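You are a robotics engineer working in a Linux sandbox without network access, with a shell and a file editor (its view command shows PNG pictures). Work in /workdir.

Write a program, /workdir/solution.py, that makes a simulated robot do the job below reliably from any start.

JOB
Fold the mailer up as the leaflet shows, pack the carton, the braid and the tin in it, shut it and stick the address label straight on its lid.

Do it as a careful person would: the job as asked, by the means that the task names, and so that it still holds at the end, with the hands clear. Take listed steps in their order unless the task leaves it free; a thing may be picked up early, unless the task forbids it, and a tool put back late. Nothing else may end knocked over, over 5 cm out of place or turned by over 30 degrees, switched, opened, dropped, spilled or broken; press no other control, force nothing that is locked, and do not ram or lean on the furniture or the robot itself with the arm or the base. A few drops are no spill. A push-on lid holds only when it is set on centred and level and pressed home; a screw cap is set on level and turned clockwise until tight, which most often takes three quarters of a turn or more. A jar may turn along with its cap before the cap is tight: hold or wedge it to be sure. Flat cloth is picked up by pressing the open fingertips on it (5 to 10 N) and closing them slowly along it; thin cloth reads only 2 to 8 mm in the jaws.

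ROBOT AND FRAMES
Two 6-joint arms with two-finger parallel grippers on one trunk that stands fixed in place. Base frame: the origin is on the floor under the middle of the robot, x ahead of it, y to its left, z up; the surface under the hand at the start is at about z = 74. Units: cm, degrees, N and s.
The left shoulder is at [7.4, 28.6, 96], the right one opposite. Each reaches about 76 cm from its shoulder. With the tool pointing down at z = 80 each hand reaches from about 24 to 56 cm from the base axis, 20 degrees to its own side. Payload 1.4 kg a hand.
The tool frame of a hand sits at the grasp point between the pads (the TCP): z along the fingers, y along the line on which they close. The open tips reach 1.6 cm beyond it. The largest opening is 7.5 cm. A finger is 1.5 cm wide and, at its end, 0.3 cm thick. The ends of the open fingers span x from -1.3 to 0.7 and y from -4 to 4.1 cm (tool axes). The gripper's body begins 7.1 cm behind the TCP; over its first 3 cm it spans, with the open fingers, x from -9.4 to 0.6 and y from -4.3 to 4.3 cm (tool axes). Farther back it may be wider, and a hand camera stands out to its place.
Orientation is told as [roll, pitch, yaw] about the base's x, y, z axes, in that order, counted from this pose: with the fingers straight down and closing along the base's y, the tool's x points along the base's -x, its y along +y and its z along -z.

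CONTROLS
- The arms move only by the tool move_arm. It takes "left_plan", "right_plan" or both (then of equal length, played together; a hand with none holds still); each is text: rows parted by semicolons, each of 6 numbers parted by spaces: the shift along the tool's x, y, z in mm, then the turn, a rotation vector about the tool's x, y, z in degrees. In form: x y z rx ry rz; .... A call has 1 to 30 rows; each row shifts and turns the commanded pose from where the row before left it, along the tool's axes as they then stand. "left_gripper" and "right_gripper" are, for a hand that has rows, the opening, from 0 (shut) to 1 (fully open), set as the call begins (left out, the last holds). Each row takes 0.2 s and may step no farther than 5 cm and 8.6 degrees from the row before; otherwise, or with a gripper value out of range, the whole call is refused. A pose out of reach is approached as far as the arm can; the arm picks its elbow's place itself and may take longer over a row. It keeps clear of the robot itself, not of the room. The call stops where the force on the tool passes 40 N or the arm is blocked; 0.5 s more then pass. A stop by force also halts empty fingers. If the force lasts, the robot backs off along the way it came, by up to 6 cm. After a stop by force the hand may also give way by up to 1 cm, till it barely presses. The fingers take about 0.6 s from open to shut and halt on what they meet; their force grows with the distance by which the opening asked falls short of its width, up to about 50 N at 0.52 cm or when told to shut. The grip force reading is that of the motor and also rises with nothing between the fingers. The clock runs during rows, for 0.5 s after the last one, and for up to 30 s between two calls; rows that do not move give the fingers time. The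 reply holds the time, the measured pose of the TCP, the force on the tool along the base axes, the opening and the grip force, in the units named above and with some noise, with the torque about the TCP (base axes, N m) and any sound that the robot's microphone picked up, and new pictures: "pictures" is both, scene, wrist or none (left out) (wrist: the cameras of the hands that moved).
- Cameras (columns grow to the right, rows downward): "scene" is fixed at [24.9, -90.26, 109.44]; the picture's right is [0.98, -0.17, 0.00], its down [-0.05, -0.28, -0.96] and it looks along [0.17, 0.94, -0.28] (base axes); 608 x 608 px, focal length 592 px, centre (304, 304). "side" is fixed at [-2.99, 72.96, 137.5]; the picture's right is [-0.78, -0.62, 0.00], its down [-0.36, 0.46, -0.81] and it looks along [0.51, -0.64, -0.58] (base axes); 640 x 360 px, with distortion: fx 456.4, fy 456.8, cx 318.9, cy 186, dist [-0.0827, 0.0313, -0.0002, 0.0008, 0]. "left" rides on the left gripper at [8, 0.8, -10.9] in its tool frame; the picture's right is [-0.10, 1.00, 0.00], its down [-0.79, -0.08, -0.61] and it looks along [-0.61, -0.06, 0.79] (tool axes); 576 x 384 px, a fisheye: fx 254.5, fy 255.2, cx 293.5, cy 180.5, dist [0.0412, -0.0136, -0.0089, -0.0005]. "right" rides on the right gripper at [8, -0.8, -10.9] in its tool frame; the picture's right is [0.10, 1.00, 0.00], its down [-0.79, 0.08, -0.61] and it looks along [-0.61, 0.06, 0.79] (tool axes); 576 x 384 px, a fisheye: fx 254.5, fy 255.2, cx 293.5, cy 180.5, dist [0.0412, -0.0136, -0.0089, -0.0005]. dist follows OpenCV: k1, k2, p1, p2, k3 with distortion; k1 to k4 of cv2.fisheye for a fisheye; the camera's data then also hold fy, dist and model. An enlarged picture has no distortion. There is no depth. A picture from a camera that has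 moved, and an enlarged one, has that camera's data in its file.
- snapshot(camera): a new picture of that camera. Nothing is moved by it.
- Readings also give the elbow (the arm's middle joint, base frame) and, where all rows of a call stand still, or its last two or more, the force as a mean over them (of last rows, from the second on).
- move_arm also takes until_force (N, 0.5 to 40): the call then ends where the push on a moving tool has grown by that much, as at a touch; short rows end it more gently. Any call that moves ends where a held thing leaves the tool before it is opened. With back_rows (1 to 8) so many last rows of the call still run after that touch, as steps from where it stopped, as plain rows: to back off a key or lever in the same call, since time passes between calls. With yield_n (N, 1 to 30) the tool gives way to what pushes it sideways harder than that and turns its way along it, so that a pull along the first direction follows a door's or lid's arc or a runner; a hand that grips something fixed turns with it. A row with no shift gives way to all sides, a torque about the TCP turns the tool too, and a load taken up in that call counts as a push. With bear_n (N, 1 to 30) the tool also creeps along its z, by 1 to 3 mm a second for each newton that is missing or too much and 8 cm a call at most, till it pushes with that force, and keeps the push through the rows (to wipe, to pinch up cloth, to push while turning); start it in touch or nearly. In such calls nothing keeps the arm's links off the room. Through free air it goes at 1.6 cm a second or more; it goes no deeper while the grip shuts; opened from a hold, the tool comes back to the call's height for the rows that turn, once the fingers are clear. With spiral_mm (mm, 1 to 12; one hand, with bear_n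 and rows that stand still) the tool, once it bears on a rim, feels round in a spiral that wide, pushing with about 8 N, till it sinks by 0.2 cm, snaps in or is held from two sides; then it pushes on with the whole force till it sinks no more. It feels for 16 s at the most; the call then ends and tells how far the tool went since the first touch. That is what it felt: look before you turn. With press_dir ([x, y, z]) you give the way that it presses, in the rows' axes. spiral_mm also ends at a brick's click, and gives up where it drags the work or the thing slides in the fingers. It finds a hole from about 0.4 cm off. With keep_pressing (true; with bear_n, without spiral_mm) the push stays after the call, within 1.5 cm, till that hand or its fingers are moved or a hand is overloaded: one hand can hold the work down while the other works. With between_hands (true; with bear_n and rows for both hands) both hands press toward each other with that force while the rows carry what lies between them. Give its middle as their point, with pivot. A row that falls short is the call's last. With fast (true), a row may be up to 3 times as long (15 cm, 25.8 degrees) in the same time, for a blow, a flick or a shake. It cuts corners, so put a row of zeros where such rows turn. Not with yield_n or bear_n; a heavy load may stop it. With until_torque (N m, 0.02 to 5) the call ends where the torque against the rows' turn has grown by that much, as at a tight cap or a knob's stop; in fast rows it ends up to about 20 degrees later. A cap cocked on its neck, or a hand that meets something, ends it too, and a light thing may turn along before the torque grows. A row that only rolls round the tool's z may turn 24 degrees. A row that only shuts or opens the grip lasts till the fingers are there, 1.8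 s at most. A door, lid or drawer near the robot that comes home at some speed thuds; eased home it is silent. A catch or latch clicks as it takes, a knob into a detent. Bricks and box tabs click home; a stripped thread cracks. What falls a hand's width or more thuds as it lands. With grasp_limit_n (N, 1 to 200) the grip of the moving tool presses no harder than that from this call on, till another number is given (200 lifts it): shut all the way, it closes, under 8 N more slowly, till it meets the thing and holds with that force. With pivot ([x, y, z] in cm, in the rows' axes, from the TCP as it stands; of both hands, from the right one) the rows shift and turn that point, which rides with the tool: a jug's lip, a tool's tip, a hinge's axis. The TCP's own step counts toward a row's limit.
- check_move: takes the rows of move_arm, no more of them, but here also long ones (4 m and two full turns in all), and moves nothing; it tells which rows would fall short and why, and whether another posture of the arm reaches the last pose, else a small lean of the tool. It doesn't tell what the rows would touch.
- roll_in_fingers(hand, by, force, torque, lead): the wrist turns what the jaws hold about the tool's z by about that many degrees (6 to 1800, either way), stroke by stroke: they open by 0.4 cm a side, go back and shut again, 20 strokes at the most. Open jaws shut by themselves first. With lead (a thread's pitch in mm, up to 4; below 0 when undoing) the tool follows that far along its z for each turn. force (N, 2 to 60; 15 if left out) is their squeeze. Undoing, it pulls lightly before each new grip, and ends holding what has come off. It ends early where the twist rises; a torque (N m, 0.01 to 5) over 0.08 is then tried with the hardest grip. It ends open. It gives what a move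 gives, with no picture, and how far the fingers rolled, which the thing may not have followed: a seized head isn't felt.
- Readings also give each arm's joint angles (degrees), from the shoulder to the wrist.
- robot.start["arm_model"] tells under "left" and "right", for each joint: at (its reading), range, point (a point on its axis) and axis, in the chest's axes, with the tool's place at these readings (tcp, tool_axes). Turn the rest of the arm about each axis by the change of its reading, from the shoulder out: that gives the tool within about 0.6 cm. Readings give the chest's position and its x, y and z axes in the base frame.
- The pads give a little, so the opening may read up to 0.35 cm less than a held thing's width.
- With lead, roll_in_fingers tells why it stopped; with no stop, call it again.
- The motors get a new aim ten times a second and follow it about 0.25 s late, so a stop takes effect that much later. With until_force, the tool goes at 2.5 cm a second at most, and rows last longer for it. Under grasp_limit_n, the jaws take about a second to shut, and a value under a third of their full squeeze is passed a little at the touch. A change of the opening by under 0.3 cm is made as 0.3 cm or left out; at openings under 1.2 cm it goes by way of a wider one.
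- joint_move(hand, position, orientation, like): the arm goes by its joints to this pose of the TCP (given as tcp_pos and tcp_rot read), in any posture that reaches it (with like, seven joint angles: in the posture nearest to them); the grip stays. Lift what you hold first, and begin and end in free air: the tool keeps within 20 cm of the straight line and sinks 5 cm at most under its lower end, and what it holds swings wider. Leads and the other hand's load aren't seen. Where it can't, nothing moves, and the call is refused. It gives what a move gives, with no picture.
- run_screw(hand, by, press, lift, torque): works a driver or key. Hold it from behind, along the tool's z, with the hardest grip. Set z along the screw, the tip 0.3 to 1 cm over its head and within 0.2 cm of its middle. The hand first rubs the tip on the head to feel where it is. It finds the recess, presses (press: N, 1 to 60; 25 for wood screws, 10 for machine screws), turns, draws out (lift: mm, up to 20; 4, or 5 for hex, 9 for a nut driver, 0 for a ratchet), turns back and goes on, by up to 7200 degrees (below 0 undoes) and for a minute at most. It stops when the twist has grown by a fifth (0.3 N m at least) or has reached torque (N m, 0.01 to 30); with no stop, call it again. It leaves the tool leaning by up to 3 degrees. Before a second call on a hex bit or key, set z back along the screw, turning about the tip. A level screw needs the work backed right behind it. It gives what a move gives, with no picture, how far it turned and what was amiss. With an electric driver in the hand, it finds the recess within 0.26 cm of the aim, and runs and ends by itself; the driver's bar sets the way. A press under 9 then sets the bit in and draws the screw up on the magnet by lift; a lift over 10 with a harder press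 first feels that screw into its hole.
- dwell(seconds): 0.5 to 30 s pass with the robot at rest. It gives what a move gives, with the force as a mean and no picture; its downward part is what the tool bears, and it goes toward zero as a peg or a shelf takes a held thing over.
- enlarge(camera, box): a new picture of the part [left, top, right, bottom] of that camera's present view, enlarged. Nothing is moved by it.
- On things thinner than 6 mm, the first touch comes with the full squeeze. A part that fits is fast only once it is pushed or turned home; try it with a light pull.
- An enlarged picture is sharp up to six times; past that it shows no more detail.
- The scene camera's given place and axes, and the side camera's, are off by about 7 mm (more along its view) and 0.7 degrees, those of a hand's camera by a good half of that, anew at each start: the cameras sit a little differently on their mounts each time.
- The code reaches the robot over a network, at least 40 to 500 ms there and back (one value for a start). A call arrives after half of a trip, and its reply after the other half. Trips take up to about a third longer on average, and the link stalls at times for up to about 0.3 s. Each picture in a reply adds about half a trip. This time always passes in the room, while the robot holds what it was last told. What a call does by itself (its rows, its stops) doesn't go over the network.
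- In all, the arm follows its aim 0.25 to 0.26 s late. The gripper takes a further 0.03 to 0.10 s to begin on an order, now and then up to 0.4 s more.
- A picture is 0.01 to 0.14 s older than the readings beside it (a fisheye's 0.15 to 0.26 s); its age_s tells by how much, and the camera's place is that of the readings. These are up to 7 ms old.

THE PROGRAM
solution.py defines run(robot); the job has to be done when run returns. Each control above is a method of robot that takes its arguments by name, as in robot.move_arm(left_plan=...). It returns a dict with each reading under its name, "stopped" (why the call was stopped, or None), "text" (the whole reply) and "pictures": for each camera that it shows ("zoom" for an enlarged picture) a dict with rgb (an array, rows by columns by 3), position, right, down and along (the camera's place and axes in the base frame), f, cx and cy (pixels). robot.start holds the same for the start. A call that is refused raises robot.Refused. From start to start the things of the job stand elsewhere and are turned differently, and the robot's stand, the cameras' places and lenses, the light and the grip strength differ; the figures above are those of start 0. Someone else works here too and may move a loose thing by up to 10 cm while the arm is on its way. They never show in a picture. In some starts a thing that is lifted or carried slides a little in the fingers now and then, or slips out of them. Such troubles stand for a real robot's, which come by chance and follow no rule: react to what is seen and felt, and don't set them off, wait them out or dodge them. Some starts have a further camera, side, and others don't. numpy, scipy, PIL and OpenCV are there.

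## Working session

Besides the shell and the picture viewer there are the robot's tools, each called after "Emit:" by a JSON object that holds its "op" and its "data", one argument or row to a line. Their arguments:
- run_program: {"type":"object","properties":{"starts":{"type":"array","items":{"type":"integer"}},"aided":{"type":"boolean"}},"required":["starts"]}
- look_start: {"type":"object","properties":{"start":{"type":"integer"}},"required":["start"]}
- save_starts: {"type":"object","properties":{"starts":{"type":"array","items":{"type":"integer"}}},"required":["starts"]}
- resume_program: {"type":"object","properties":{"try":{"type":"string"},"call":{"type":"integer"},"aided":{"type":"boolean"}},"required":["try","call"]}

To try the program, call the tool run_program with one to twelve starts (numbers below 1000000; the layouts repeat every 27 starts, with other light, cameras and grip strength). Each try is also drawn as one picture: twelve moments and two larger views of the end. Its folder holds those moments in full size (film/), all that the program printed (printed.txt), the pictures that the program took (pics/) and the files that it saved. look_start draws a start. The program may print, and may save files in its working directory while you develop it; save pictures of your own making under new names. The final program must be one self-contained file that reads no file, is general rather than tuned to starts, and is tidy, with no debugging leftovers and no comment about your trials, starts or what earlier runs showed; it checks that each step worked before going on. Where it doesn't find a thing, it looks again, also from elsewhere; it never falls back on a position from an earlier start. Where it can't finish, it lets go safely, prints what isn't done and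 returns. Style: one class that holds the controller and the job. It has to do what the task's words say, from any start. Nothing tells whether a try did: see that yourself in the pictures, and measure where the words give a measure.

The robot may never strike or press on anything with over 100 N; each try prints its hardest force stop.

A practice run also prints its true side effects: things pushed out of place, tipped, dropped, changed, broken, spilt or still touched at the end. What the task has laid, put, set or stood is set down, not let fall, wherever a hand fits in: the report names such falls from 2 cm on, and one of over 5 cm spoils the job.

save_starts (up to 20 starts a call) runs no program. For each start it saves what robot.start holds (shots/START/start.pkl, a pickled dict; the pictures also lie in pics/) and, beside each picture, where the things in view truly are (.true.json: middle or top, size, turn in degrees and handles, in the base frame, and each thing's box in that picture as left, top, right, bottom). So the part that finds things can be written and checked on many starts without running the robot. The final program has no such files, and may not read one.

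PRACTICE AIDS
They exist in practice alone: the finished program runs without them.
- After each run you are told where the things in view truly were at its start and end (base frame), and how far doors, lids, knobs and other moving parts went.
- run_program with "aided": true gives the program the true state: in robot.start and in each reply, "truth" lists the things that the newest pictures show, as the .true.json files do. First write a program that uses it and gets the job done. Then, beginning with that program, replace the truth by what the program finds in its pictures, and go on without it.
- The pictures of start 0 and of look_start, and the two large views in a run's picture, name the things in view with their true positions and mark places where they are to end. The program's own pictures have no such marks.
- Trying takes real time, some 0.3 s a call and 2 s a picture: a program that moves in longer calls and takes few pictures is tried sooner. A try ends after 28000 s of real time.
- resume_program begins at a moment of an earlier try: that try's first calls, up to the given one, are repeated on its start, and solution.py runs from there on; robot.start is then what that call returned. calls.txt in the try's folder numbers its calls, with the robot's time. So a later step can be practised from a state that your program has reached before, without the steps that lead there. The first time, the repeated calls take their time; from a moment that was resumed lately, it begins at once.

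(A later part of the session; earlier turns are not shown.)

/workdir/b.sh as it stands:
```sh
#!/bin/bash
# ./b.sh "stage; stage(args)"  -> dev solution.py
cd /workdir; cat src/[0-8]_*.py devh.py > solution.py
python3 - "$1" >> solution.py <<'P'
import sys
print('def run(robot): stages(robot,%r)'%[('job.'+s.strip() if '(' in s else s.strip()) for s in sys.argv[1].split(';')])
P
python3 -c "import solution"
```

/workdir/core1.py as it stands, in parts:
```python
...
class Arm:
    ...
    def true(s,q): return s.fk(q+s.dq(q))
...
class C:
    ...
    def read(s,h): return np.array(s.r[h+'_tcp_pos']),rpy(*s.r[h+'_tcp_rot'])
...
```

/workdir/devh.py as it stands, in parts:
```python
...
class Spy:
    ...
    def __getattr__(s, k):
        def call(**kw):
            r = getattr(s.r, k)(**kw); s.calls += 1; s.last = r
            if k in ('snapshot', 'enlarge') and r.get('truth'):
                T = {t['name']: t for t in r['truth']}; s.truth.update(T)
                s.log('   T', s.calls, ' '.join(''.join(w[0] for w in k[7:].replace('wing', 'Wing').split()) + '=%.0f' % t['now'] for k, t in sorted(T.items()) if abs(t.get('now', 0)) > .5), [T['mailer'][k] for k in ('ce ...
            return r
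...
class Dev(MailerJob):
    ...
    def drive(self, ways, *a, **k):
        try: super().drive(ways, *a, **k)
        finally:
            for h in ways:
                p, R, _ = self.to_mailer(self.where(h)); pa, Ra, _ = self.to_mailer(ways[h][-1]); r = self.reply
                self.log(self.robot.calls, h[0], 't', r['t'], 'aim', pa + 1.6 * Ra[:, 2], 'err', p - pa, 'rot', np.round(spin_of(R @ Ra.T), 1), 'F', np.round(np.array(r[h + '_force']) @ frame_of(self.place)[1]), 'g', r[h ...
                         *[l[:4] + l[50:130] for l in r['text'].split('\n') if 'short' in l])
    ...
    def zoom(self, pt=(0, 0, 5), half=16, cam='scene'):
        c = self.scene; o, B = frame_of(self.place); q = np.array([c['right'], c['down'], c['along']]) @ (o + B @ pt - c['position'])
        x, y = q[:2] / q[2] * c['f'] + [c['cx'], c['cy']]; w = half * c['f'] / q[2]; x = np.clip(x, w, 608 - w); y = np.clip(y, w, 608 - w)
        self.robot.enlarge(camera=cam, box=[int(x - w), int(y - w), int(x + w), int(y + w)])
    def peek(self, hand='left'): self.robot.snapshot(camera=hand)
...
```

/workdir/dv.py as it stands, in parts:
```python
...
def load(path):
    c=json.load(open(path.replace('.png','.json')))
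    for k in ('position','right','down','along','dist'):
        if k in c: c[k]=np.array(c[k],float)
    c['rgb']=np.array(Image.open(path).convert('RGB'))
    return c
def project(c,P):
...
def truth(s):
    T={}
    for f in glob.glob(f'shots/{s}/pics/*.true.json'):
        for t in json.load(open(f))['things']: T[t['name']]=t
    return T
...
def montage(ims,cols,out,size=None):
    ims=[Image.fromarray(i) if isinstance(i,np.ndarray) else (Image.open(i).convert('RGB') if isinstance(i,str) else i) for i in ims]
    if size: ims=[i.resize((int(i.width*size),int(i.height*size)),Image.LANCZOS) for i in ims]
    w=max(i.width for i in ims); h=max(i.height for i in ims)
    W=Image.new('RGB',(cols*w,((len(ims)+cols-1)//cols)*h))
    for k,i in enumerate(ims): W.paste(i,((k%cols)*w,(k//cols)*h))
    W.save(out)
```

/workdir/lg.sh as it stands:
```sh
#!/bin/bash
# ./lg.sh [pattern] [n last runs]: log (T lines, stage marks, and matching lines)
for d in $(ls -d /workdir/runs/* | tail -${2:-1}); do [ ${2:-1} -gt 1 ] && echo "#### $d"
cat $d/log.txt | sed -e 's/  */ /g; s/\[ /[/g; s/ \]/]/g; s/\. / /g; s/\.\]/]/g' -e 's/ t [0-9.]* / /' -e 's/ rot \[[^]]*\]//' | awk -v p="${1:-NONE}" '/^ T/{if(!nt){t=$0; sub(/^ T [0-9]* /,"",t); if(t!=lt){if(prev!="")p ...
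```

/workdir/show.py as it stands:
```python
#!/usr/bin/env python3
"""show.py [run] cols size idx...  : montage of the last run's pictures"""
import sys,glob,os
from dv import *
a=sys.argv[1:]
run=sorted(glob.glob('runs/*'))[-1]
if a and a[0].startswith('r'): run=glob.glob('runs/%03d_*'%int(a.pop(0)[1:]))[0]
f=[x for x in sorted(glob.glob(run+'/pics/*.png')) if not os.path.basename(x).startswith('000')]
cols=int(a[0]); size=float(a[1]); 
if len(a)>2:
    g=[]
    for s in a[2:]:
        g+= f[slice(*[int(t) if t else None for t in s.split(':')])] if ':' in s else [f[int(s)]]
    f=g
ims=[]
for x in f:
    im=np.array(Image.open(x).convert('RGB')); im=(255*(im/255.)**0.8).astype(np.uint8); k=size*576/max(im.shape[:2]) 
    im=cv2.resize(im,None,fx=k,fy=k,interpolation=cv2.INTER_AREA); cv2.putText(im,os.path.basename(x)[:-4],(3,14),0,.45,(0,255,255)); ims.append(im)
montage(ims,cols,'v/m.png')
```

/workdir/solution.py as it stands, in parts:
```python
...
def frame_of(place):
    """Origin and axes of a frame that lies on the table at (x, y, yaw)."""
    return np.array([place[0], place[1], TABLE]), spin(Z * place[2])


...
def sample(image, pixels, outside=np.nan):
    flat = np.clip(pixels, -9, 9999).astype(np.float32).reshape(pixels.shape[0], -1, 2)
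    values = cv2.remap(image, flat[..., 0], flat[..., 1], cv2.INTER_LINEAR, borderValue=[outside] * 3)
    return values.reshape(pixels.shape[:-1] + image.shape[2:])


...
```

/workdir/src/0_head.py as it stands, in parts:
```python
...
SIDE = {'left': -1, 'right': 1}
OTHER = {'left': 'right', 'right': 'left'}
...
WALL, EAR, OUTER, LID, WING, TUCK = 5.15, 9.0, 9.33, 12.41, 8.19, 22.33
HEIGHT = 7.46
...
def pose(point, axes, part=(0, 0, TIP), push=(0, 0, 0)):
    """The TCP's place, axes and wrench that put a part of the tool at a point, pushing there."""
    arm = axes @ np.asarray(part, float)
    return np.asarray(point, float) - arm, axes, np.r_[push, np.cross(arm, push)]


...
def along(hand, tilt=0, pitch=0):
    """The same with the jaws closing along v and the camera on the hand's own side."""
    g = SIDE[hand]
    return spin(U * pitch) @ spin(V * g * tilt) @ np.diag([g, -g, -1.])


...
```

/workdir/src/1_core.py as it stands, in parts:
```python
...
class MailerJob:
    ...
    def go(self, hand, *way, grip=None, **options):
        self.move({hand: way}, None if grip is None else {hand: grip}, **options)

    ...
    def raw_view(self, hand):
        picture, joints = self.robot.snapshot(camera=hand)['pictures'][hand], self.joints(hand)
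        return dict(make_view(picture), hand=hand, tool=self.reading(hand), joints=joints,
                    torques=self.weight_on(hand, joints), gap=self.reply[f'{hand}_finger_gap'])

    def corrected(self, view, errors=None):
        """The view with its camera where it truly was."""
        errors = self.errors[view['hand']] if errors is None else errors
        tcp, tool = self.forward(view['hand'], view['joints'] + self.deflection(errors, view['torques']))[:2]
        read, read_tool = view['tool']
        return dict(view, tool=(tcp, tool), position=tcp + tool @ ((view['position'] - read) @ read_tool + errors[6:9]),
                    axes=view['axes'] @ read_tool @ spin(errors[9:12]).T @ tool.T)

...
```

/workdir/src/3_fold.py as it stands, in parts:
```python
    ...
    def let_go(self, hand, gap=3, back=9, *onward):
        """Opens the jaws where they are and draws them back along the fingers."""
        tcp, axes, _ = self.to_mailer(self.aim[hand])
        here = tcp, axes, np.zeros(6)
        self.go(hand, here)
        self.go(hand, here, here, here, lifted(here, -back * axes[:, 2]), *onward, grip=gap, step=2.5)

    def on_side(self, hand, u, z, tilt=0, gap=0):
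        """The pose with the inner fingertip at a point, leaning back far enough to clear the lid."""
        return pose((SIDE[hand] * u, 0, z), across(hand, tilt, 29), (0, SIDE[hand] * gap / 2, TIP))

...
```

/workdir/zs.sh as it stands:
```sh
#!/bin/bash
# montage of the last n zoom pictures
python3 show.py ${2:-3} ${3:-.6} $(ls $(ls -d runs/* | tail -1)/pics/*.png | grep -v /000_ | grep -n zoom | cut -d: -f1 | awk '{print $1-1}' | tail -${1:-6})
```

```bash
cd /workdir && ./lg.sh | tail -40; ls runs | tail -5; ls runs/055_start2; cat runs/055_start2/printed.txt | tail -20
```

```text
== job.lock_side('right') from call 149 real 0
150 r aim [8.1 0 1.4] err [-0.59 -0.39 0.13] F [-3 -2 5] g 2.84 
 T 151 fw=86 lbe=89 lfe=100 rbe=89 rfe=90 riw=65 row=89 rwt=98 [[36.7, 10.5, 74.1], -88.0, 0]
152 r aim [8.8 0 1.4] err [-0.39 -0.28 0.11] F [0 -4 3] g 0.87 
 T 153 fw=86 lbe=89 lfe=100 rbe=90 rfe=90 riw=110 row=90 rwt=71 [[36.8, 10.5, 74.1], -88.0, 0]
155 r aim [8.8 -4.36 9.27] err [0.05 0.1 0.06] F [-1 2 -2] g 2.96 
 T 156 bw=86 lbe=89 lfe=100 rbe=90 rfe=90 riw=109 row=90 rwt=70 [[36.8, 10.5, 74.1], -88.0, 0]
157 l aim [-9 3.13 3.4] err [-0.33 0.14 -0.14] F [-2 1 13] g 0.2 
 T 158 bw=88 lbe=89 lfe=100 rbe=90 rfe=90 riw=109 row=90 rwt=70 [[36.7, 10.5, 74.2], -88.0, 0]
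160 r aim [6 -5.15 5.5] err [0.01 -0.12 0.05] F [1 -2 1] g 0.0 
 T 161 bw=89 fw=87 lbe=89 lfe=100 rfe=90 riw=109 row=90 rwt=70 [[36.7, 10.5, 74.2], -88.0, 0]
162 r aim [6 -7.65 11] err [0 0.05 -0.11] F [-1 -1 -2] g 0.0 
 T 163 bw=89 fw=87 lbe=89 lfe=100 rfe=90 riw=109 rwt=70 [[36.7, 10.5, 74.2], -88.0, 0]
165 r aim [8.41 -1 7.61] err [0.2 -0.37 -0.32] F [1 -2 25] g 0.0 
 T 166 lbe=89 lfe=100 rbe=90 rfe=90 riw=107 row=90 rwt=71 [[36.7, 10.5, 74.1], -88.0, 0]
ERR AssertionError() lock_side:993
== end at call 167 real 60
051_start2
052_start2
053_start2
054_start2
055_start2
calls.txt
film
film.png
kept.pkl
log.txt
pics
printed.txt
solution.py
```

```bash
cd /workdir && sed -i "s/'=%.0f' % t\['now'\]/'=%.1f' % t['now']/" devh.py && python3 - <<'E'
import json,glob
for f in sorted(glob.glob('runs/055_start2/pics/*'))[:40]: print(f)
E
python3 show.py 3 .8 1 4 5 6 2>&1 | tail -2; cat dv.py | head -60; grep -n "def sroll9" -A45 st3.py
```

```text
runs/055_start2/pics/191_right.json
runs/055_start2/pics/191_right.png
runs/055_start2/pics/193_right.json
runs/055_start2/pics/193_right.png
runs/055_start2/pics/196_right.json
runs/055_start2/pics/196_right.png
runs/055_start2/pics/198_right.json
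runs/055_start2/pics/198_right.png
runs/055_start2/pics/202_right.json
runs/055_start2/pics/202_right.png
runs/055_start2/pics/204_right.json
runs/055_start2/pics/204_right.png
runs/055_start2/pics/207_right.json
runs/055_start2/pics/207_right.png
runs/055_start2/pics/208_zoom.json
runs/055_start2/pics/208_zoom.png
"""dev helpers"""
import json,glob,pickle,numpy as np,cv2
from PIL import Image
def load(path):
    c=json.load(open(path.replace('.png','.json')))
    for k in ('position','right','down','along','dist'):
        if k in c: c[k]=np.array(c[k],float)
    c['rgb']=np.array(Image.open(path).convert('RGB'))
    return c
def project(c,P):
    P=np.asarray(P,float); R=np.array([c['right'],c['down'],c['along']])
    q=(P-c['position'])@R.T
    fy=c.get('fy',c['f']); m=c.get('model')
    x,y,z=q[...,0],q[...,1],q[...,2]
    if m=='fisheye':
        r=np.hypot(x,y)+1e-12; th=np.arctan2(r,z); k=c['dist']; t2=th*th
        s=th*(1+t2*(k[0]+t2*(k[1]+t2*(k[2]+t2*k[3]))))/r
        a,b=x*s,y*s
    else:
        a,b=x/z,y/z
        if m=='radial':
            k=c['dist']; r2=a*a+b*b; g=1+r2*(k[0]+r2*(k[1]+r2*k[4]))
            a,b=a*g+2*k[2]*a*b+k[3]*(r2+2*a*a), b*g+k[2]*(r2+2*b*b)+2*k[3]*a*b
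    return np.stack([a*c['f']+c['cx'],b*fy+c['cy']],-1)
def truth(s):
    T={}
    for f in glob.glob(f'shots/{s}/pics/*.true.json'):
        for t in json.load(open(f))['things']: T[t['name']]=t
    return T
def rect(c,centre,yaw,z,ur,vr,ppc=20):
    u=np.arange(ur[0],ur[1],1/ppc); v=np.arange(vr[1],vr[0],-1/ppc)
    U,V=np.meshgrid(u,v); a=np.radians(yaw)
    P=np.stack([centre[0]+U*np.cos(a)-V*np.sin(a),centre[1]+U*np.sin(a)+V*np.cos(a),U*0+z],-1)
    p=project(c,P).astype(np.float32)
    return cv2.remap(c['rgb'],p[...,0],p[...,1],cv2.INTER_CUBIC)
def montage(ims,cols,out,size=None):
    ims=[Image.fromarray(i) if isinstance(i,np.ndarray) else (Image.open(i).convert('RGB') if isinstance(i,str) else i) for i in ims]
    if size: ims=[i.resize((int(i.width*size),int(i.height*size)),Image.LANCZOS) for i in ims]
    w=max(i.width for i in ims); h=max(i.height for i in ims)
    W=Image.new('RGB',(cols*w,((len(ims)+cols-1)//cols)*h))
    for k,i in enumerate(ims): W.paste(i,((k%cols)*w,(k//cols)*h))
    W.save(out)
23:def sroll9(c,h='right',v=-2):
24-    G=5.3; g=SG[h]
25-    def pose(u,z,tilt,gap=G):
26-        R=side(h,tilt); return P([g*u,v,z],R,(0,-g*np.sign(R[0,1])*(gap/2+.1),1.6))
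27-    pol=lambda a,r,*k,o=(9.33,.15): pose(o[0]+r*np.cos(rad(a)),o[1]+r*np.sin(rad(a)),*k)
28-    c.go(h,pose(25.5,10,40,0),pose(25.5,1.5,40,0),grip=0); c.go(h,pose(25,.6,45,0),pose(22.5,.6,45,0),*[pol(a,13,45,0) for a in (10,20,30,45)],step=1.5); look(c,h,0)
29-    c.go(h,pol(50,12.8,40),grip=G/7.5,step=1)
30-    c.go(h,pol(65,12.5,38),pol(80,11.5,35),pol(87,10.5,35),step=1.5); look(c,h,0)
31-    top=(9.33,7.46)
32-    c.go(h,pol(100,3.1,35,o=top),pol(120,3.3,32,o=top),pol(140,3.7,27,o=top),step=1); look(c,h,0); zoom(c,'scene',(6,0,5),12)
33-    c.go(h,pol(160,4.2,20,o=top),pol(180,4.7,13,o=top),step=1); look(c,h,0)
34-    c.go(h,pose(4.5,5.5,5),pose(4.5,3.3,0),step=1); look(c,h,0); zoom(c,'scene',(6,0,5),12)
35-    R=side(h,0)
36-    c.go(h,P([g*8.2,v,3.3],R),grip=2.6/7.5,hold=3,step=.7); look(c,h,0)
37-    c.go(h,P([g*9,v,3.3],R),grip=0,hold=8,grasp_limit_n=30); look(c,h,0); zoom(c,'scene',(6,0,5),12)
38-    c.go(h,P([g*9,v,3.3],R),grip=.4,hold=3,grasp_limit_n=200); c.go(h,P([g*9,v,12],R)); look(c,h,0); zoom(c,'scene',(6,0,5),12)
39-def toppress(c):
40-    h='right'; R=side(h,25)
41-    c.go(h,P([8.8,0,11],R),P([8.8,0,8.3],R),grip=0); c.go(h,P([8.8,0,7.5],R),P([8.8,0,7.5],R,F=[0,0,-14]),step=.4,hold=2); look(c,h,0)
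42-    c.log('== keys',[k for k in c.r if not k.startswith(('left_','right_'))]); c.go(h,P([8.8,0,8],R),P([12,0,14],R)); look(c,h,0)
43-    h='left'; c.go(h,P([-5,-5.15,4.4],RL,(0,0,.9))); c.go(h,P([-5,-5.15,4.4],RL,(0,0,.9)),grip=.5,hold=3)
44-    c.go(h,P([-9,-5.15,13],RL,(0,0,.9))); look(c,'right'); zoom(c,'scene',(0,0,5),14); c.go(h,P([-12,-2,16],side(h,10)))
45-def bhome(c):
46-    pin(c,'right',1,1,12,38,F=22); T=look(c,'left'); h='left'; g=-1; a0=13; S=4.3; d=2.8
47-    def pose(a,F=0):
48-        Q=turn([1,0,0],a); q=Q@[0,S,d]; return P([g*9,5.15+q[1],.15+q[2]],side(h,0,8+34*min(1,(a-a0)/50)),(0,0,0),Q@[0,0,F])
49-    p=pose(a0)
50-    c.go(h,(p[0]-p[1][:,2]*7,)+p[1:],grip=.4); c.go(h,p); c.go(h,p,grip=0,hold=5,grasp_limit_n=25)
51-    for A,F in (((a0+5,30,45),7),((60,72),7),((82,90),7),((90,),14)):
52-        work(c,h,*[pose(a,F) for a in A],step=1,hold=1); look(c,h,0)
53-    zoom(c,'scene',(0,0,5),14)
54-    work(c,h,pose(90)); c.go(h,pose(90),grip=.4,hold=4,grasp_limit_n=200); p=c.aim[h]
55-    c.move({h:[(p[0]-p[1][:,2]*9,p[1],np.zeros(6))]}); look(c,h,0); zoom(c,'scene',(0,0,5),14)
```

```bash
cd /workdir && python3 - <<'E'
import json,glob
from dv import *
# precise truth from true.json?
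print(glob.glob('runs/055_start2/pics/*.true.json')[:2])
T=truth(2)
for k,t in T.items():
    if 'inner' in k or 'top' in k or 'slot' in k or k=='mailer' or 'tuck' in k or 'lid' in k or 'label' in k: print(k,t)
E
ls runs/006_start7/pics | head -8; ls runs/043*/pics | head -30
```

```text
[]
mailer {'name': 'mailer', 'centre': [39.3, 2.9, 74.1], 'size': [18.6, 10.3, 0.3], 'yaw': -25.0, 'tilt': 0, 'foot_top_z': [74.0, 74.3], 'box': [232, 84, 319, 191]}
address label {'name': 'address label', 'centre': [38.7, 43.0, 81.5], 'size': [6.0, 8.5, 0.0], 'yaw': -68.0, 'tilt': 0, 'foot_top_z': [81.4, 81.6], 'box': [482, 128, 513, 180]}
mailer left wall top {'name': 'mailer left wall top', 'centre': [24.0, 10.2, 74.1], 'moves': 'turns', 'axis': [0.43, 0.9, 0.0], 'pivot': [24.3, 10.0, 74.1], 'now': 0.0, 'shut_open': [90.0, 0.0], 'box': [273, 37, 338, 65]}
mailer left inner wall {'name': 'mailer left inner wall', 'centre': [20.4, 11.8, 74.1], 'handles': [[17.9, 13.0, 74.1]], 'moves': 'turns', 'axis': [0.43, 0.9, 0.0], 'pivot': [23.7, 10.3, 74.1], 'now': 0.0, 'shut_open': [90.0, 0.0], 'box': [274, -3, 362, 64]}
mailer left lid wing {'name': 'mailer left lid wing', 'centre': [36.9, 23.2, 74.1], 'handles': [[34.6, 25.3, 74.1]], 'moves': 'turns', 'axis': [0.43, 0.9, 0.0], 'pivot': [39.3, 22.0, 74.1], 'now': 0.0, 'shut_open': [90.0, 0.0], 'box': [356, 105, 410, 148]}
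mailer lid {'name': 'mailer lid', 'centre': [46.8, 18.6, 74.1], 'moves': 'turns', 'axis': [0.9, -0.43, 0.0], 'pivot': [44.6, 14.1, 74.1], 'now': -0.0, 'shut_open': [90.0, 0.0], 'box': [315, 128, 401, 211]}
000_left.json
000_left.png
000_right.json
000_right.png
000_scene.json
000_scene.png
000_side.json
000_side.png
220_right.json
220_right.png
222_right.json
222_right.png
226_right.json
226_right.png
227_zoom.json
227_zoom.png
233_left.json
233_left.png
238_left.json
238_left.png
240_left.json
240_left.png
243_left.json
243_left.png
245_left.json
245_left.png
246_zoom.json
246_zoom.png
250_left.json
250_left.png
251_zoom.json
251_zoom.png
```

```bash
cd /workdir && python3 - <<'E'
import pickle,numpy as np,cv2
exec(open('solution.py').read())
from dv import montage
K=pickle.load(open('runs/046_start2/kept.pkl','rb'))
print(len(K))
ims=[]
for v in K[:2]:
    o,B=frame_of(v['place'])
    u,w=np.meshgrid(np.arange(-12,12,.03),np.arange(4,-4,-.03))
    P=o+np.stack([u,w,0*u+.3],-1)@B.T
    ims.append(sample(v['rgb'],project(v,P),0))
montage(ims,1,'v/m.png')
E
```

```text
4
```

View /workdir/v/m.png

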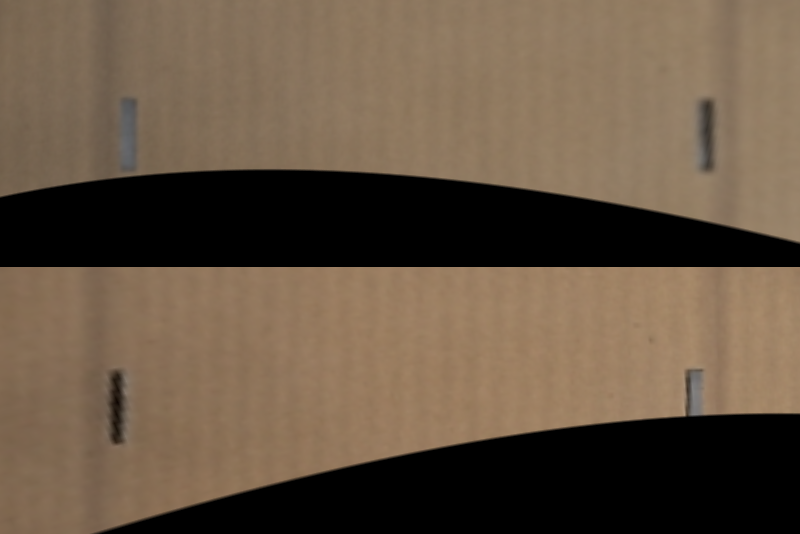

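```bash
cd /workdir && cat >> devh.py <<'E'
def zoomh(job, hand, pt, half=4):
    v = job.corrected(job.raw_view(hand)); o, B = frame_of(job.place); P = o + B @ np.array(pt, float)
    x, y = project(v, P[None])[0]; w = half * v['f'] / np.linalg.norm(P - v['position']); x = np.clip(x, w, 576 - w); y = np.clip(y, w, 384 - w)
    job.robot.enlarge(camera=hand, box=[int(x - w), int(y - w), int(x + w), int(y + w)])
Dev.zoomh = zoomh
E
cat > exp.py <<'E'
def x1(self, hand='right'):
    g, holder = SIDE[hand], OTHER[hand]
    self.go(hand, self.on_side(hand, 6.7, 1.4, 0, 2.8), grip=2.8, hold=1, step=.7)
    self.go(hand, self.on_side(hand, 8.8, 1.4), grip=0, hold=5, grasp_limit_n=30)
    self.peek(hand)
    self.let_go(hand)
    self.peek(hand)
    self.zoomh('left', (8.5, 0, 3), 6)
    nudge = [pose((6, -WALL - v, z), along(hand, 20, 0), push=f * V) for v, z, f in ((2.5, 11, 0), (2.5, 5.5, 0), (0, 5.5, 0), (0, 5.5, 8))]
    self.go(hand, *nudge[:2], grip=0)
    self.go(hand, nudge[2], nudge[3], step=.7, hold=4)
    self.peek(hand); self.peek('left')
    self.go(hand, nudge[1], nudge[0])
    self.peek(hand)
    self.zoom((8, 0, 5), 8)
    self.zoomh('left', (8.5, 0, 3), 6)
    top = [pose((8.9, 0, HEIGHT + .15 + up), along(hand, 12, 8), push=-down * Z) for up, down in ((4, 0), (.8, 0), (0, 0), (0, 12))]
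    self.go(hand, *top[:2], grip=0)
    self.go(hand, *top[2:], step=.4, hold=2)
    self.peek(hand)
    self.zoom((8, 0, 5), 8)
    self.zoomh('left', (8.5, 0, 3), 6)
Dev.x1 = x1
E
sed -i 's/cat src\/\[0-8\]_\*.py devh.py >/cat src\/[0-8]_*.py devh.py exp.py >/' b.sh; ./b.sh "$(sed "s/lock_side('right')/x1/" stages.txt)"
```

```text
(no output)
```

Emit:
{"op": "resume_program", "data": {
  "try": "054_start2",
  "call": 149,
  "aided": true
}}

```text
start 2: the program ran to its end; ended at 356 s after 24 calls; force stops 0; side effects: parcel left back ear is still touched; parcel right inner is still touched; picture: runs/056_start2/film.png
truly, at the start (base frame, cm): mailer middle [39.3, 2.9, 74.1], turned -25.0 degrees; carton middle [33.9, -24.0, 75.2], turned -113.0 degrees; mailer inside top [39.5, 3.2, 74.3], turned -25.0 degrees; braid middle [41.3, -27.5, 75.2], turned -120.0 degrees; tin middle [48.8, -31.1, 75.2], turned -108.0 degrees; address label middle [38.7, 43.0, 81.5], turned -68.0 degrees; mailer left outer wall middle [27.6, 8.4, 74.1], turned to -0.0 degrees (shut 90.0, open 0.0); mailer left wall top middle [24.0, 10.2, 74.1], turned to 0.0 degrees (shut 90.0, open 0.0); mailer left inner wall middle [20.4, 11.8, 74.1], turned to 0.0 degrees (shut 90.0, open 0.0); mailer left front ear middle [25.4, -0.1, 74.1], turned to -0.0 degrees (shut 90.0, open 0.0); mailer left back ear middle [32.8, 15.5, 74.1], turned to 0.0 degrees (shut 90.0, open 0.0); mailer front wall middle [35.5, -5.0, 74.1], turned to 0.0 degrees (shut 90.0, open 0.0); mailer back wall middle [43.1, 10.8, 74.1], turned to -0.0 degrees (shut 90.0, open 0.0); mailer left lid wing middle [36.9, 23.2, 74.1], turned to 0.0 degrees (shut 90.0, open 0.0); mailer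 lid middle [46.8, 18.6, 74.1], turned to -0.0 degrees (shut 90.0, open 0.0); order tray middle [41.3, -27.5, 74.6], turned -116.0 degrees
truly, at the end (base frame, cm): mailer middle [37.7, 10.1, 74.1], turned -82.0 degrees; carton middle [33.9, -24.0, 75.2], turned -113.0 degrees; braid middle [41.3, -27.5, 75.2], turned -120.0 degrees; tin middle [48.8, -31.1, 75.2], turned -108.0 degrees; address label middle [38.7, 43.0, 81.5], turned -68.0 degrees; mailer left back ear middle [39.5, 19.7, 77.8], turned to 83.3 degrees (shut 90.0, open 0.0); mailer right inner wall middle [39.2, -0.2, 81.1], turned to 63.1 degrees (shut 90.0, open 0.0); mailer left front ear middle [33.7, 18.2, 77.7], turned to 100.2 degrees (shut 90.0, open 0.0); mailer right front ear middle [36.1, 0.7, 77.7], turned to 89.5 degrees (shut 90.0, open 0.0); mailer left outer wall middle [35.9, 22.9, 74.2], turned to 0.3 degrees (shut 90.0, open 0.0); mailer right wall top middle [39.7, -3.8, 80.1], turned to 55.3 degrees (shut 90.0, open 0.0); mailer right outer wall middle [39.4, -1.5, 76.9], turned to 49.6 degrees (shut 90.0, open 0.0); mailer right back ear middle [42.1, 1.5, 77.8], turned to 88.7 degrees (shut 90.0, open 0.0); mailer left lid wing middle [42.1, 21.7, 86.3], turned to 0.1 degrees (shut 90.0, open 0.0); mailer left wall top middle [35.4, 26.9, 74.2], turned to 0.0 degrees (shut 90.0, open 0.0); mailer back wall middle [43.1, 10.8, 77.8], turned to 86.3 degrees (shut 90.0, open 0.0)
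truly, parts that move: mailer left outer wall turns from 90 (shut) to 0 (open) degrees: -0 at the start, -0 to 0.5 on the way, 0.3 at the end; mailer left wall top turns from 90 (shut) to 0 (open) degrees: 0 at the start, 0 to 0 on the way, 0 at the end; mailer left inner wall turns from 90 (shut) to 0 (open) degrees: 0 at the start, 0 to 0 on the way, -0 at the end; mailer left front ear turns from 90 (shut) to 0 (open) degrees: -0 at the start, -0 to 100.2 on the way, 100.2 at the end; mailer left back ear turns from 90 (shut) to 0 (open) degrees: 0 at the start, 0 to 89.6 on the way, 83.3 at the end; mailer front wall turns from 90 (shut) to 0 (open) degrees: 0 at the start, 0 to 91.3 on the way, 89.9 at the end; mailer back wall turns from 90 (shut) to 0 (open) degrees: -0 at the start, -0 to 86.3 on the way, 86.3 at the end; mailer left lid wing turns from 90 (shut) to 0 (open) degrees: 0 at the start, 0 to 0.1 on the way, 0.1 at the end
```

```bash
cd /workdir && ./lg.sh && ./zs.sh 5 3 .7
```

```text
== x1 from call 149 real 0
151 r aim [8.8 0 1.4] err [-0.39 -0.26 0.17] F [-4 2 4] g 0.9 
 T 152 fw=85.9 lbe=88.7 lfe=100.2 rbe=89.5 rfe=89.5 riw=110.0 row=89.9 rwt=70.1 [[36.8, 10.5, 74.1], -88.0, 0]
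154 r aim [8.8 -4.36 9.27] err [-0.01 0.09 0.02] F [-2 2 -3] g 2.96 
 T 155 bw=86.3 lbe=88.7 lfe=100.2 rbe=89.5 rfe=89.5 riw=109.3 row=89.9 rwt=69.5 [[36.8, 10.5, 74.1], -88.0, 0]
159 r aim [6 -5.15 5.5] err [0.42 2.15 0.35] F [3 -1 -1] g 0.0 
 T 160 fw=91.3 lbe=83.5 lfe=100.2 rbe=89.5 rfe=89.5 riw=65.7 row=84.6 rwt=61.8 [[37.7, 10.1, 74.2], -82.0, 0]
 T 161 fw=91.3 lbe=83.4 lfe=100.2 rbe=89.5 rfe=89.5 riw=65.7 row=84.5 rwt=61.7 [[37.7, 10.1, 74.2], -82.0, 0]
162 r aim [6 -7.65 11] err [-0.07 0.08 -0.19] F [-1 -1 -2] g 0.0 
 T 163 bw=86.3 fw=89.9 lbe=83.3 lfe=100.2 rfe=89.5 riw=61.0 [[37.7, 10.1, 74.1], -82.0, 0]
168 r aim [8.9 -0 7.61] err [0.27 -0.4 -0.4] F [-0 1 21] g 0.0 
 T 169 bw=86.3 lbe=83.3 lfe=100.2 rbe=88.6 rfe=89.5 riw=63.0 row=49.9 rwt=55.2 [[37.7, 10.1, 74.1], -82.0, 0]
 T 170 bw=86.3 lbe=83.3 lfe=100.2 rbe=88.4 rfe=89.5 riw=63.0 row=49.8 rwt=55.3 [[37.7, 10.1, 74.1], -82.0, 0]
 T 171 bw=86.3 lbe=83.3 lfe=100.2 rbe=88.3 rfe=89.5 riw=63.0 row=49.7 rwt=55.3 [[37.7, 10.1, 74.1], -82.0, 0]
 T 172 bw=86.3 lbe=83.3 lfe=100.2 rbe=88.3 rfe=89.5 riw=63.0 row=49.6 rwt=55.3 [[37.7, 10.1, 74.1], -82.0, 0]
== end at call 173 real 79
```

View /workdir/v/m.png

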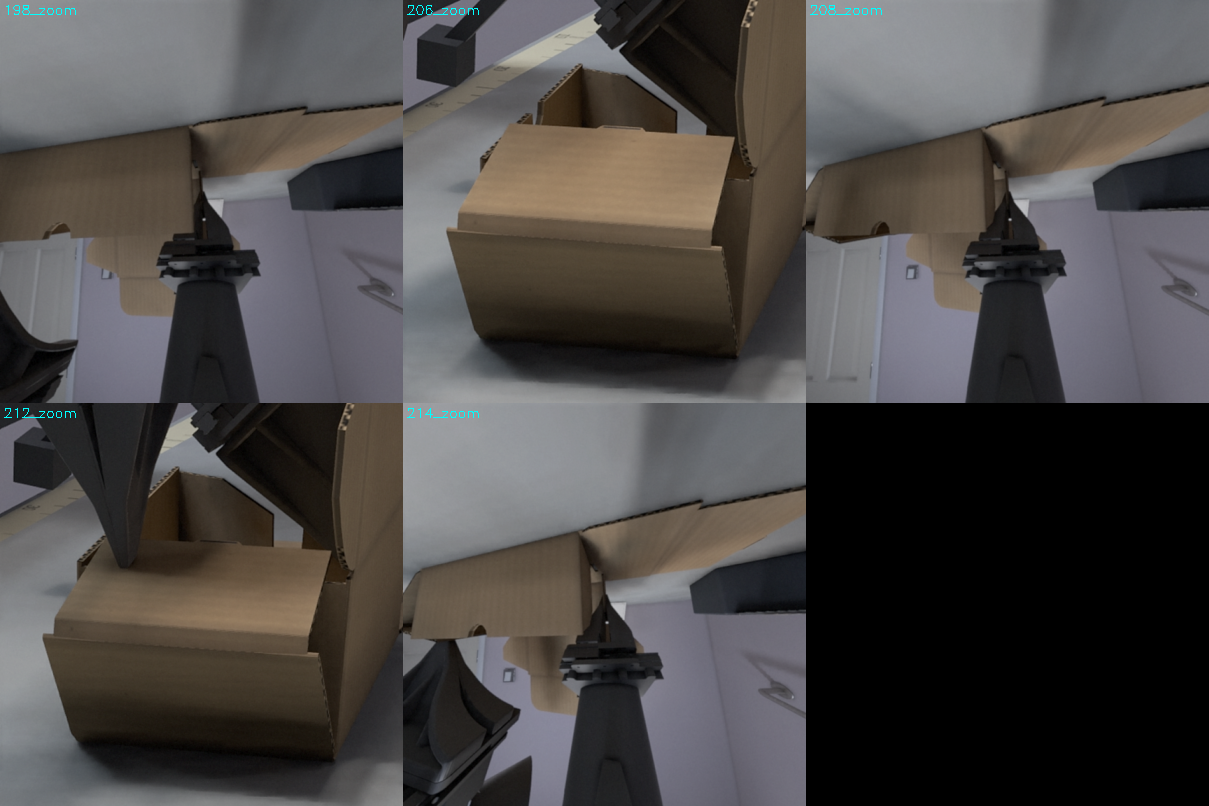

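```bash
cd /workdir && cat > exp.py <<'E'
def x1(self, hand='right'):
    g, holder = SIDE[hand], OTHER[hand]
    self.go(hand, self.on_side(hand, 6.7, 1.5, 0, 2.8), grip=2.8, hold=1, step=.7)
    self.go(hand, self.on_side(hand, 8.8, 1.5), grip=0, hold=5, grasp_limit_n=30)
    self.peek(hand)
    def down(z, f): p = self.on_side(hand, 8.8, z); return p[0], p[1], np.r_[-f * Z, 0, 0, 0]
    self.go(hand, down(1.5, 0), grip=0, hold=2, grasp_limit_n=10)
    self.peek(hand)
    self.go(hand, down(1.2, 8), step=.3, hold=2)
    self.peek(hand)
    self.go(hand, down(1.0, 14), step=.3, hold=2)
    self.peek(hand)
    self.go(hand, down(1.0, 14), grip=0, hold=2, grasp_limit_n=5)
    self.peek(hand)
    self.go(hand, down(1.0, 0), grip=0, hold=2)
    self.peek(hand)
    self.let_go(hand)
    self.peek(hand)
    if self.clicks: return
    top = [pose((8.7, 0, HEIGHT + .15 + up), along(hand, 0, 8), push=-down * Z) for up, down in ((4, 0), (.8, 0), (0, 0), (0, 12))]
    self.go(hand, *top[:2], grip=0)
    self.go(hand, *top[2:], step=.4, hold=2)
    self.peek(hand)
    self.zoom((8, 0, 5), 8)
Dev.x1 = x1
E
./b.sh "$(sed "s/lock_side('right')/x1/" stages.txt)"
```

```text
(no output)
```

Emit:
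{"op": "resume_program", "data": {
  "try": "054_start2",
  "call": 149,
  "aided": true
}}

```text
start 2: the program ran to its end; ended at 356 s after 21 calls; force stops 0; side effects: parcel left back ear is still touched; parcel right roll is still touched; picture: runs/057_start2/film.png
truly, at the start (base frame, cm): mailer middle [39.3, 2.9, 74.1], turned -25.0 degrees; carton middle [33.9, -24.0, 75.2], turned -113.0 degrees; mailer inside top [39.5, 3.2, 74.3], turned -25.0 degrees; braid middle [41.3, -27.5, 75.2], turned -120.0 degrees; tin middle [48.8, -31.1, 75.2], turned -108.0 degrees; address label middle [38.7, 43.0, 81.5], turned -68.0 degrees; mailer left outer wall middle [27.6, 8.4, 74.1], turned to -0.0 degrees (shut 90.0, open 0.0); mailer left wall top middle [24.0, 10.2, 74.1], turned to 0.0 degrees (shut 90.0, open 0.0); mailer left inner wall middle [20.4, 11.8, 74.1], turned to 0.0 degrees (shut 90.0, open 0.0); mailer left front ear middle [25.4, -0.1, 74.1], turned to -0.0 degrees (shut 90.0, open 0.0); mailer left back ear middle [32.8, 15.5, 74.1], turned to 0.0 degrees (shut 90.0, open 0.0); mailer front wall middle [35.5, -5.0, 74.1], turned to 0.0 degrees (shut 90.0, open 0.0); mailer back wall middle [43.1, 10.8, 74.1], turned to -0.0 degrees (shut 90.0, open 0.0); mailer left lid wing middle [36.9, 23.2, 74.1], turned to 0.0 degrees (shut 90.0, open 0.0); mailer lid middle [46.8, 18.6, 74.1], turned to -0.0 degrees (shut 90.0, open 0.0); order tray middle [41.3, -27.5, 74.6], turned -116.0 degrees
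truly, at the end (base frame, cm): mailer middle [36.8, 10.5, 74.1], turned -88.0 degrees; carton middle [33.9, -24.0, 75.2], turned -113.0 degrees; braid middle [41.3, -27.5, 75.2], turned -120.0 degrees; tin middle [48.8, -31.1, 75.2], turned -108.0 degrees; address label middle [38.7, 43.0, 81.5], turned -68.0 degrees; mailer left back ear middle [39.5, 19.6, 77.8], turned to 88.5 degrees (shut 90.0, open 0.0); mailer right wall top middle [37.2, 1.4, 81.5], turned to 90.2 degrees (shut 90.0, open 0.0); mailer left front ear middle [33.4, 18.9, 77.7], turned to 100.2 degrees (shut 90.0, open 0.0); mailer right outer wall middle [37.2, 1.1, 77.8], turned to 89.6 degrees (shut 90.0, open 0.0); mailer left outer wall middle [36.3, 23.5, 74.2], turned to 0.4 degrees (shut 90.0, open 0.0); mailer right back ear middle [40.3, 1.6, 77.8], turned to 89.4 degrees (shut 90.0, open 0.0); mailer right lid wing middle [43.2, -0.2, 86.3], turned to 0.1 degrees (shut 90.0, open 0.0); mailer left lid wing middle [42.3, 21.6, 86.3], turned to 0.1 degrees (shut 90.0, open 0.0); mailer left wall top middle [36.1, 27.4, 74.2], turned to 0.0 degrees (shut 90.0, open 0.0); mailer back wall middle [42.2, 10.7, 77.8], turned to 86.3 degrees (shut 90.0, open 0.0); mailer front wall middle [31.5, 10.2, 77.8], turned to 87.9 degrees (shut 90.0, open 0.0)
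truly, parts that move: mailer left outer wall turns from 90 (shut) to 0 (open) degrees: -0 at the start, -0 to 0.5 on the way, 0.4 at the end; mailer left wall top turns from 90 (shut) to 0 (open) degrees: 0 at the start, 0 to 0 on the way, 0 at the end; mailer left inner wall turns from 90 (shut) to 0 (open) degrees: 0 at the start, 0 to 0 on the way, 0 at the end; mailer left front ear turns from 90 (shut) to 0 (open) degrees: -0 at the start, -0 to 100.2 on the way, 100.2 at the end; mailer left back ear turns from 90 (shut) to 0 (open) degrees: 0 at the start, 0 to 89.6 on the way, 88.5 at the end; mailer front wall turns from 90 (shut) to 0 (open) degrees: 0 at the start, 0 to 87.9 on the way, 87.9 at the end; mailer back wall turns from 90 (shut) to 0 (open) degrees: -0 at the start, -0 to 86.3 on the way, 86.3 at the end; mailer left lid wing turns from 90 (shut) to 0 (open) degrees: 0 at the start, 0 to 0.1 on the way, 0.1 at the end
```

```bash
cd /workdir && ./lg.sh ' r aim'
```

```text
== x1 from call 149 real 0
150 r aim [8.1 0 1.5] err [-0.58 -0.41 0.11] F [-3 -1 4] g 2.81 
151 r aim [8.8 0 1.5] err [-0.39 -0.29 0.13] F [-3 1 3] g 0.9 
 T 152 fw=85.9 lbe=88.7 lfe=100.2 rbe=89.5 rfe=89.5 riw=110.1 row=89.9 rwt=70.0 [[36.8, 10.5, 74.1], -88.0, 0]
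153 r aim [8.8 0 1.5] err [-0.38 -0.28 0.15] F [-4 1 2] g 0.87 
 T 154 fw=85.9 lbe=88.7 lfe=100.2 rbe=89.5 rfe=89.5 riw=110.0 row=89.9 rwt=70.1 [[36.8, 10.5, 74.1], -88.0, 0]
155 r aim [8.8 0 1.2] err [-0.24 -0.35 0.16] F [1 -5 24] g 0.87 
 T 156 fw=85.9 lbe=88.6 lfe=100.2 rbe=89.5 rfe=89.5 riw=109.3 row=89.9 rwt=70.8 [[36.8, 10.5, 74.1], -88.0, 0]
157 r aim [8.8 0 1] err [0.16 -0.66 -0.28] F [-1 -5 30] g 0.87 
 T 158 fw=85.9 lbe=88.6 lfe=100.2 rbe=89.5 rfe=89.5 riw=108.7 row=89.9 rwt=71.4 [[36.8, 10.5, 74.1], -88.0, 0]
159 r aim [8.8 0 1] err [0.16 -0.66 -0.29] F [-1 -4 30] g 0.87 
 T 160 fw=85.9 lbe=88.6 lfe=100.2 rbe=89.5 rfe=89.5 riw=108.2 row=89.9 rwt=71.9 [[36.8, 10.5, 74.1], -88.0, 0]
161 r aim [8.8 0 1] err [-0.32 -0.22 0.47] F [3 -7 12] g 0.87 
 T 162 fw=85.9 lbe=88.6 lfe=100.2 rbe=89.5 rfe=89.5 riw=107.2 row=89.9 rwt=73.0 [[36.8, 10.5, 74.1], -88.0, 0]
163 r aim [8.8 0 1] err [-0.32 -0.22 0.47] F [3 -7 12] g 0.87 
164 r aim [8.8 -4.36 8.87] err [-0.23 -0.14 -0.09] F [-3 2 -2] g 2.96 
 T 165 bw=86.3 fw=85.0 lbe=88.6 lfe=100.2 rfe=89.5 riw=102.8 row=89.7 rwt=76.5 [[36.8, 10.5, 74.1], -88.0, 0]
166 r aim [8.7 -0 8.41] err [-0.08 -0.02 0.12] F [1 -1 2] g 0.0 
167 r aim [8.7 -0 7.61] err [0.1 -0.18 -0.35] F [-0 -1 22] g 0.0 click
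 T 168 bw=86.3 fw=87.8 lbe=88.5 lfe=100.2 rbe=89.4 row=89.6 rwt=90.2 [[36.8, 10.5, 74.1], -88.0, 0]
== end at call 170 real 75
```

```bash
cd /workdir
sed -i "s/'g', r\[h + '_finger_gap'\],/'g', r[h + '_finger_gap'], r[h + '_grasp_force'],/" devh.py
cat > exp.py <<'E'
def x1(self, hand='right'):
    g, holder = SIDE[hand], OTHER[hand]
    self.go(hand, self.on_side(hand, 6.7, 1.5, 0, 2.8), grip=2.8, hold=1, step=.7)
    self.go(hand, self.on_side(hand, 8.8, 1.5), grip=0, hold=5, grasp_limit_n=30)
    self.peek(hand)
    def down(z, f): p = self.on_side(hand, 8.8, z); return p[0], p[1], np.r_[-f * Z, 0, 0, 0]
    self.go(hand, down(1.5, 0), grip=0, hold=5, grasp_limit_n=4)
    self.peek(hand)
    self.go(hand, down(1.5, 0), grip=0, hold=8)
    self.peek(hand)
    self.go(hand, down(1.5, 0), grip=2, hold=3)
    self.peek(hand)
    self.go(hand, down(1.7, 0), grip=0, hold=8, grasp_limit_n=5)
    self.peek(hand)
    self.go(hand, down(1.1, 4), step=.2, hold=2)
    self.peek(hand)
    self.let_go(hand)
    self.peek(hand)
Dev.x1 = x1
E
./b.sh "$(sed "s/lock_side('right')/x1/" stages.txt)"
```

```text
(no output)
```

Emit:
{"op": "resume_program", "data": {
  "try": "054_start2",
  "call": 149,
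  "aided": true
}}

```text
start 2: the program ran to its end; ended at 351 s after 17 calls; force stops 0; side effects: parcel left back ear is still touched; picture: runs/058_start2/film.png
truly, at the start (base frame, cm): mailer middle [39.3, 2.9, 74.1], turned -25.0 degrees; carton middle [33.9, -24.0, 75.2], turned -113.0 degrees; mailer inside top [39.5, 3.2, 74.3], turned -25.0 degrees; braid middle [41.3, -27.5, 75.2], turned -120.0 degrees; tin middle [48.8, -31.1, 75.2], turned -108.0 degrees; address label middle [38.7, 43.0, 81.5], turned -68.0 degrees; mailer left outer wall middle [27.6, 8.4, 74.1], turned to -0.0 degrees (shut 90.0, open 0.0); mailer left wall top middle [24.0, 10.2, 74.1], turned to 0.0 degrees (shut 90.0, open 0.0); mailer left inner wall middle [20.4, 11.8, 74.1], turned to 0.0 degrees (shut 90.0, open 0.0); mailer left front ear middle [25.4, -0.1, 74.1], turned to -0.0 degrees (shut 90.0, open 0.0); mailer left back ear middle [32.8, 15.5, 74.1], turned to 0.0 degrees (shut 90.0, open 0.0); mailer front wall middle [35.5, -5.0, 74.1], turned to 0.0 degrees (shut 90.0, open 0.0); mailer back wall middle [43.1, 10.8, 74.1], turned to -0.0 degrees (shut 90.0, open 0.0); mailer left lid wing middle [36.9, 23.2, 74.1], turned to 0.0 degrees (shut 90.0, open 0.0); mailer lid middle [46.8, 18.6, 74.1], turned to -0.0 degrees (shut 90.0, open 0.0); order tray middle [41.3, -27.5, 74.6], turned -116.0 degrees
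truly, at the end (base frame, cm): mailer middle [36.8, 10.4, 74.1], turned -88.0 degrees; carton middle [33.9, -24.0, 75.2], turned -113.0 degrees; braid middle [41.3, -27.5, 75.2], turned -120.0 degrees; tin middle [48.8, -31.1, 75.2], turned -108.0 degrees; address label middle [38.7, 43.0, 81.5], turned -68.0 degrees; mailer left back ear middle [39.5, 19.5, 77.8], turned to 88.5 degrees (shut 90.0, open 0.0); mailer left front ear middle [33.3, 18.8, 77.8], turned to 100.2 degrees (shut 90.0, open 0.0); mailer left outer wall middle [36.3, 23.4, 74.2], turned to 0.4 degrees (shut 90.0, open 0.0); mailer right wall top middle [37.1, 1.4, 81.5], turned to 76.3 degrees (shut 90.0, open 0.0); mailer right front ear middle [34.0, 1.2, 77.8], turned to 89.5 degrees (shut 90.0, open 0.0); mailer left lid wing middle [42.3, 21.5, 86.3], turned to 0.1 degrees (shut 90.0, open 0.0); mailer right inner wall middle [37.1, 1.7, 78.0], turned to 103.0 degrees (shut 90.0, open 0.0); mailer right outer wall middle [37.2, 1.0, 77.8], turned to 89.7 degrees (shut 90.0, open 0.0); mailer left wall top middle [36.1, 27.3, 74.2], turned to 0.0 degrees (shut 90.0, open 0.0); mailer back wall middle [42.2, 10.6, 77.8], turned to 86.3 degrees (shut 90.0, open 0.0); mailer front wall middle [31.4, 10.2, 77.8], turned to 85.6 degrees (shut 90.0, open 0.0)
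truly, parts that move: mailer left outer wall turns from 90 (shut) to 0 (open) degrees: -0 at the start, -0 to 0.5 on the way, 0.4 at the end; mailer left wall top turns from 90 (shut) to 0 (open) degrees: 0 at the start, 0 to 0 on the way, 0 at the end; mailer left inner wall turns from 90 (shut) to 0 (open) degrees: 0 at the start, 0 to 0 on the way, 0 at the end; mailer left front ear turns from 90 (shut) to 0 (open) degrees: -0 at the start, -0 to 100.2 on the way, 100.2 at the end; mailer left back ear turns from 90 (shut) to 0 (open) degrees: 0 at the start, 0 to 89.6 on the way, 88.5 at the end; mailer front wall turns from 90 (shut) to 0 (open) degrees: 0 at the start, 0 to 86.6 on the way, 85.6 at the end; mailer back wall turns from 90 (shut) to 0 (open) degrees: -0 at the start, -0 to 86.3 on the way, 86.3 at the end; mailer left lid wing turns from 90 (shut) to 0 (open) degrees: 0 at the start, 0 to 0.1 on the way, 0.1 at the end
```

```bash
cd /workdir && ./lg.sh ' r aim'
```

```text
== x1 from call 149 real 0
150 r aim [8.1 0 1.5] err [-0.58 -0.41 0.11] F [-3 -1 4] g 2.81 3.4 
151 r aim [8.8 0 1.5] err [-0.39 -0.29 0.13] F [-3 1 3] g 0.9 22.6 
 T 152 fw=85.9 lbe=88.7 lfe=100.2 rbe=89.5 rfe=89.5 riw=110.1 row=89.9 rwt=70.0 [[36.8, 10.5, 74.1], -88.0, 0]
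153 r aim [8.8 0 1.5] err [-0.38 -0.28 0.15] F [-4 1 2] g 0.87 39.8 
 T 154 fw=85.9 lbe=88.7 lfe=100.2 rbe=89.5 rfe=89.5 riw=110.0 row=89.9 rwt=70.1 [[36.8, 10.5, 74.1], -88.0, 0]
155 r aim [8.8 0 1.5] err [-0.38 -0.28 0.15] F [-4 1 2] g 0.87 39.8 
 T 156 fw=85.9 lbe=88.7 lfe=100.2 rbe=89.5 rfe=89.5 riw=109.9 row=89.9 rwt=70.2 [[36.8, 10.5, 74.1], -88.0, 0]
157 r aim [8.8 0 1.5] err [-0.12 -0.1 0.11] F [-2 2 1] g 1.97 0.0 
 T 158 bw=86.3 lbe=88.7 lfe=100.2 rbe=89.5 rfe=89.5 riw=109.3 row=89.9 rwt=69.5 [[36.8, 10.5, 74.1], -88.0, 0]
159 r aim [8.8 0 1.7] err [-0.31 0.04 0.09] F [1 -3 1] g 0.87 28.5 
 T 160 fw=85.9 lbe=88.5 lfe=100.2 rbe=89.5 rfe=89.5 riw=109.2 row=89.9 rwt=70.9 [[36.8, 10.4, 74.2], -88.0, 0]
161 r aim [8.8 0 1.1] err [-0.18 -0.04 0.41] F [0 -5 18] g 0.87 28.2 
 T 162 fw=85.9 lbe=88.4 lfe=100.2 rbe=89.5 rfe=89.5 riw=108.4 row=89.9 rwt=71.7 [[36.8, 10.4, 74.1], -88.0, 0]
163 r aim [8.8 0 1.1] err [-0.27 0.01 0.51] F [3 -7 11] g 0.87 28.7 
164 r aim [8.8 -4.36 8.97] err [-0.11 -0.15 -0.18] F [0 0 -2] g 2.99 0.1 
 T 165 bw=86.3 fw=85.6 lbe=88.5 lfe=100.2 rfe=89.5 riw=103.3 row=89.7 rwt=75.9 [[36.8, 10.4, 74.1], -88.0, 0]
== end at call 166 real 64
```

```bash
cd /workdir
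cat > exp.py <<'E'
def x1(self, hand='right'):
    g, holder = SIDE[hand], OTHER[hand]
    self.go(hand, self.on_side(hand, 6.7, 1.5, 0, 2.8), grip=2.8, hold=1, step=.7, grasp_limit_n=200)
    self.go(hand, self.on_side(hand, 8.8, 1.5), grip=.9, hold=5)
    self.peek(hand)
    def down(z, f): p = self.on_side(hand, 8.8, z); return p[0], p[1], np.r_[-f * Z, 0, 0, 0]
    self.go(hand, down(1.5, 0), hold=5)
    self.peek(hand)
    self.go(hand, down(1.1, 3), step=.2, hold=2)
    self.peek(hand)
    self.go(hand, down(1.5, 0), grip=2, hold=3)
    self.peek(hand)
Dev.x1 = x1
E
./b.sh "$(sed "s/lock_side('right')/x1/" stages.txt)"
```

```text
(no output)
```

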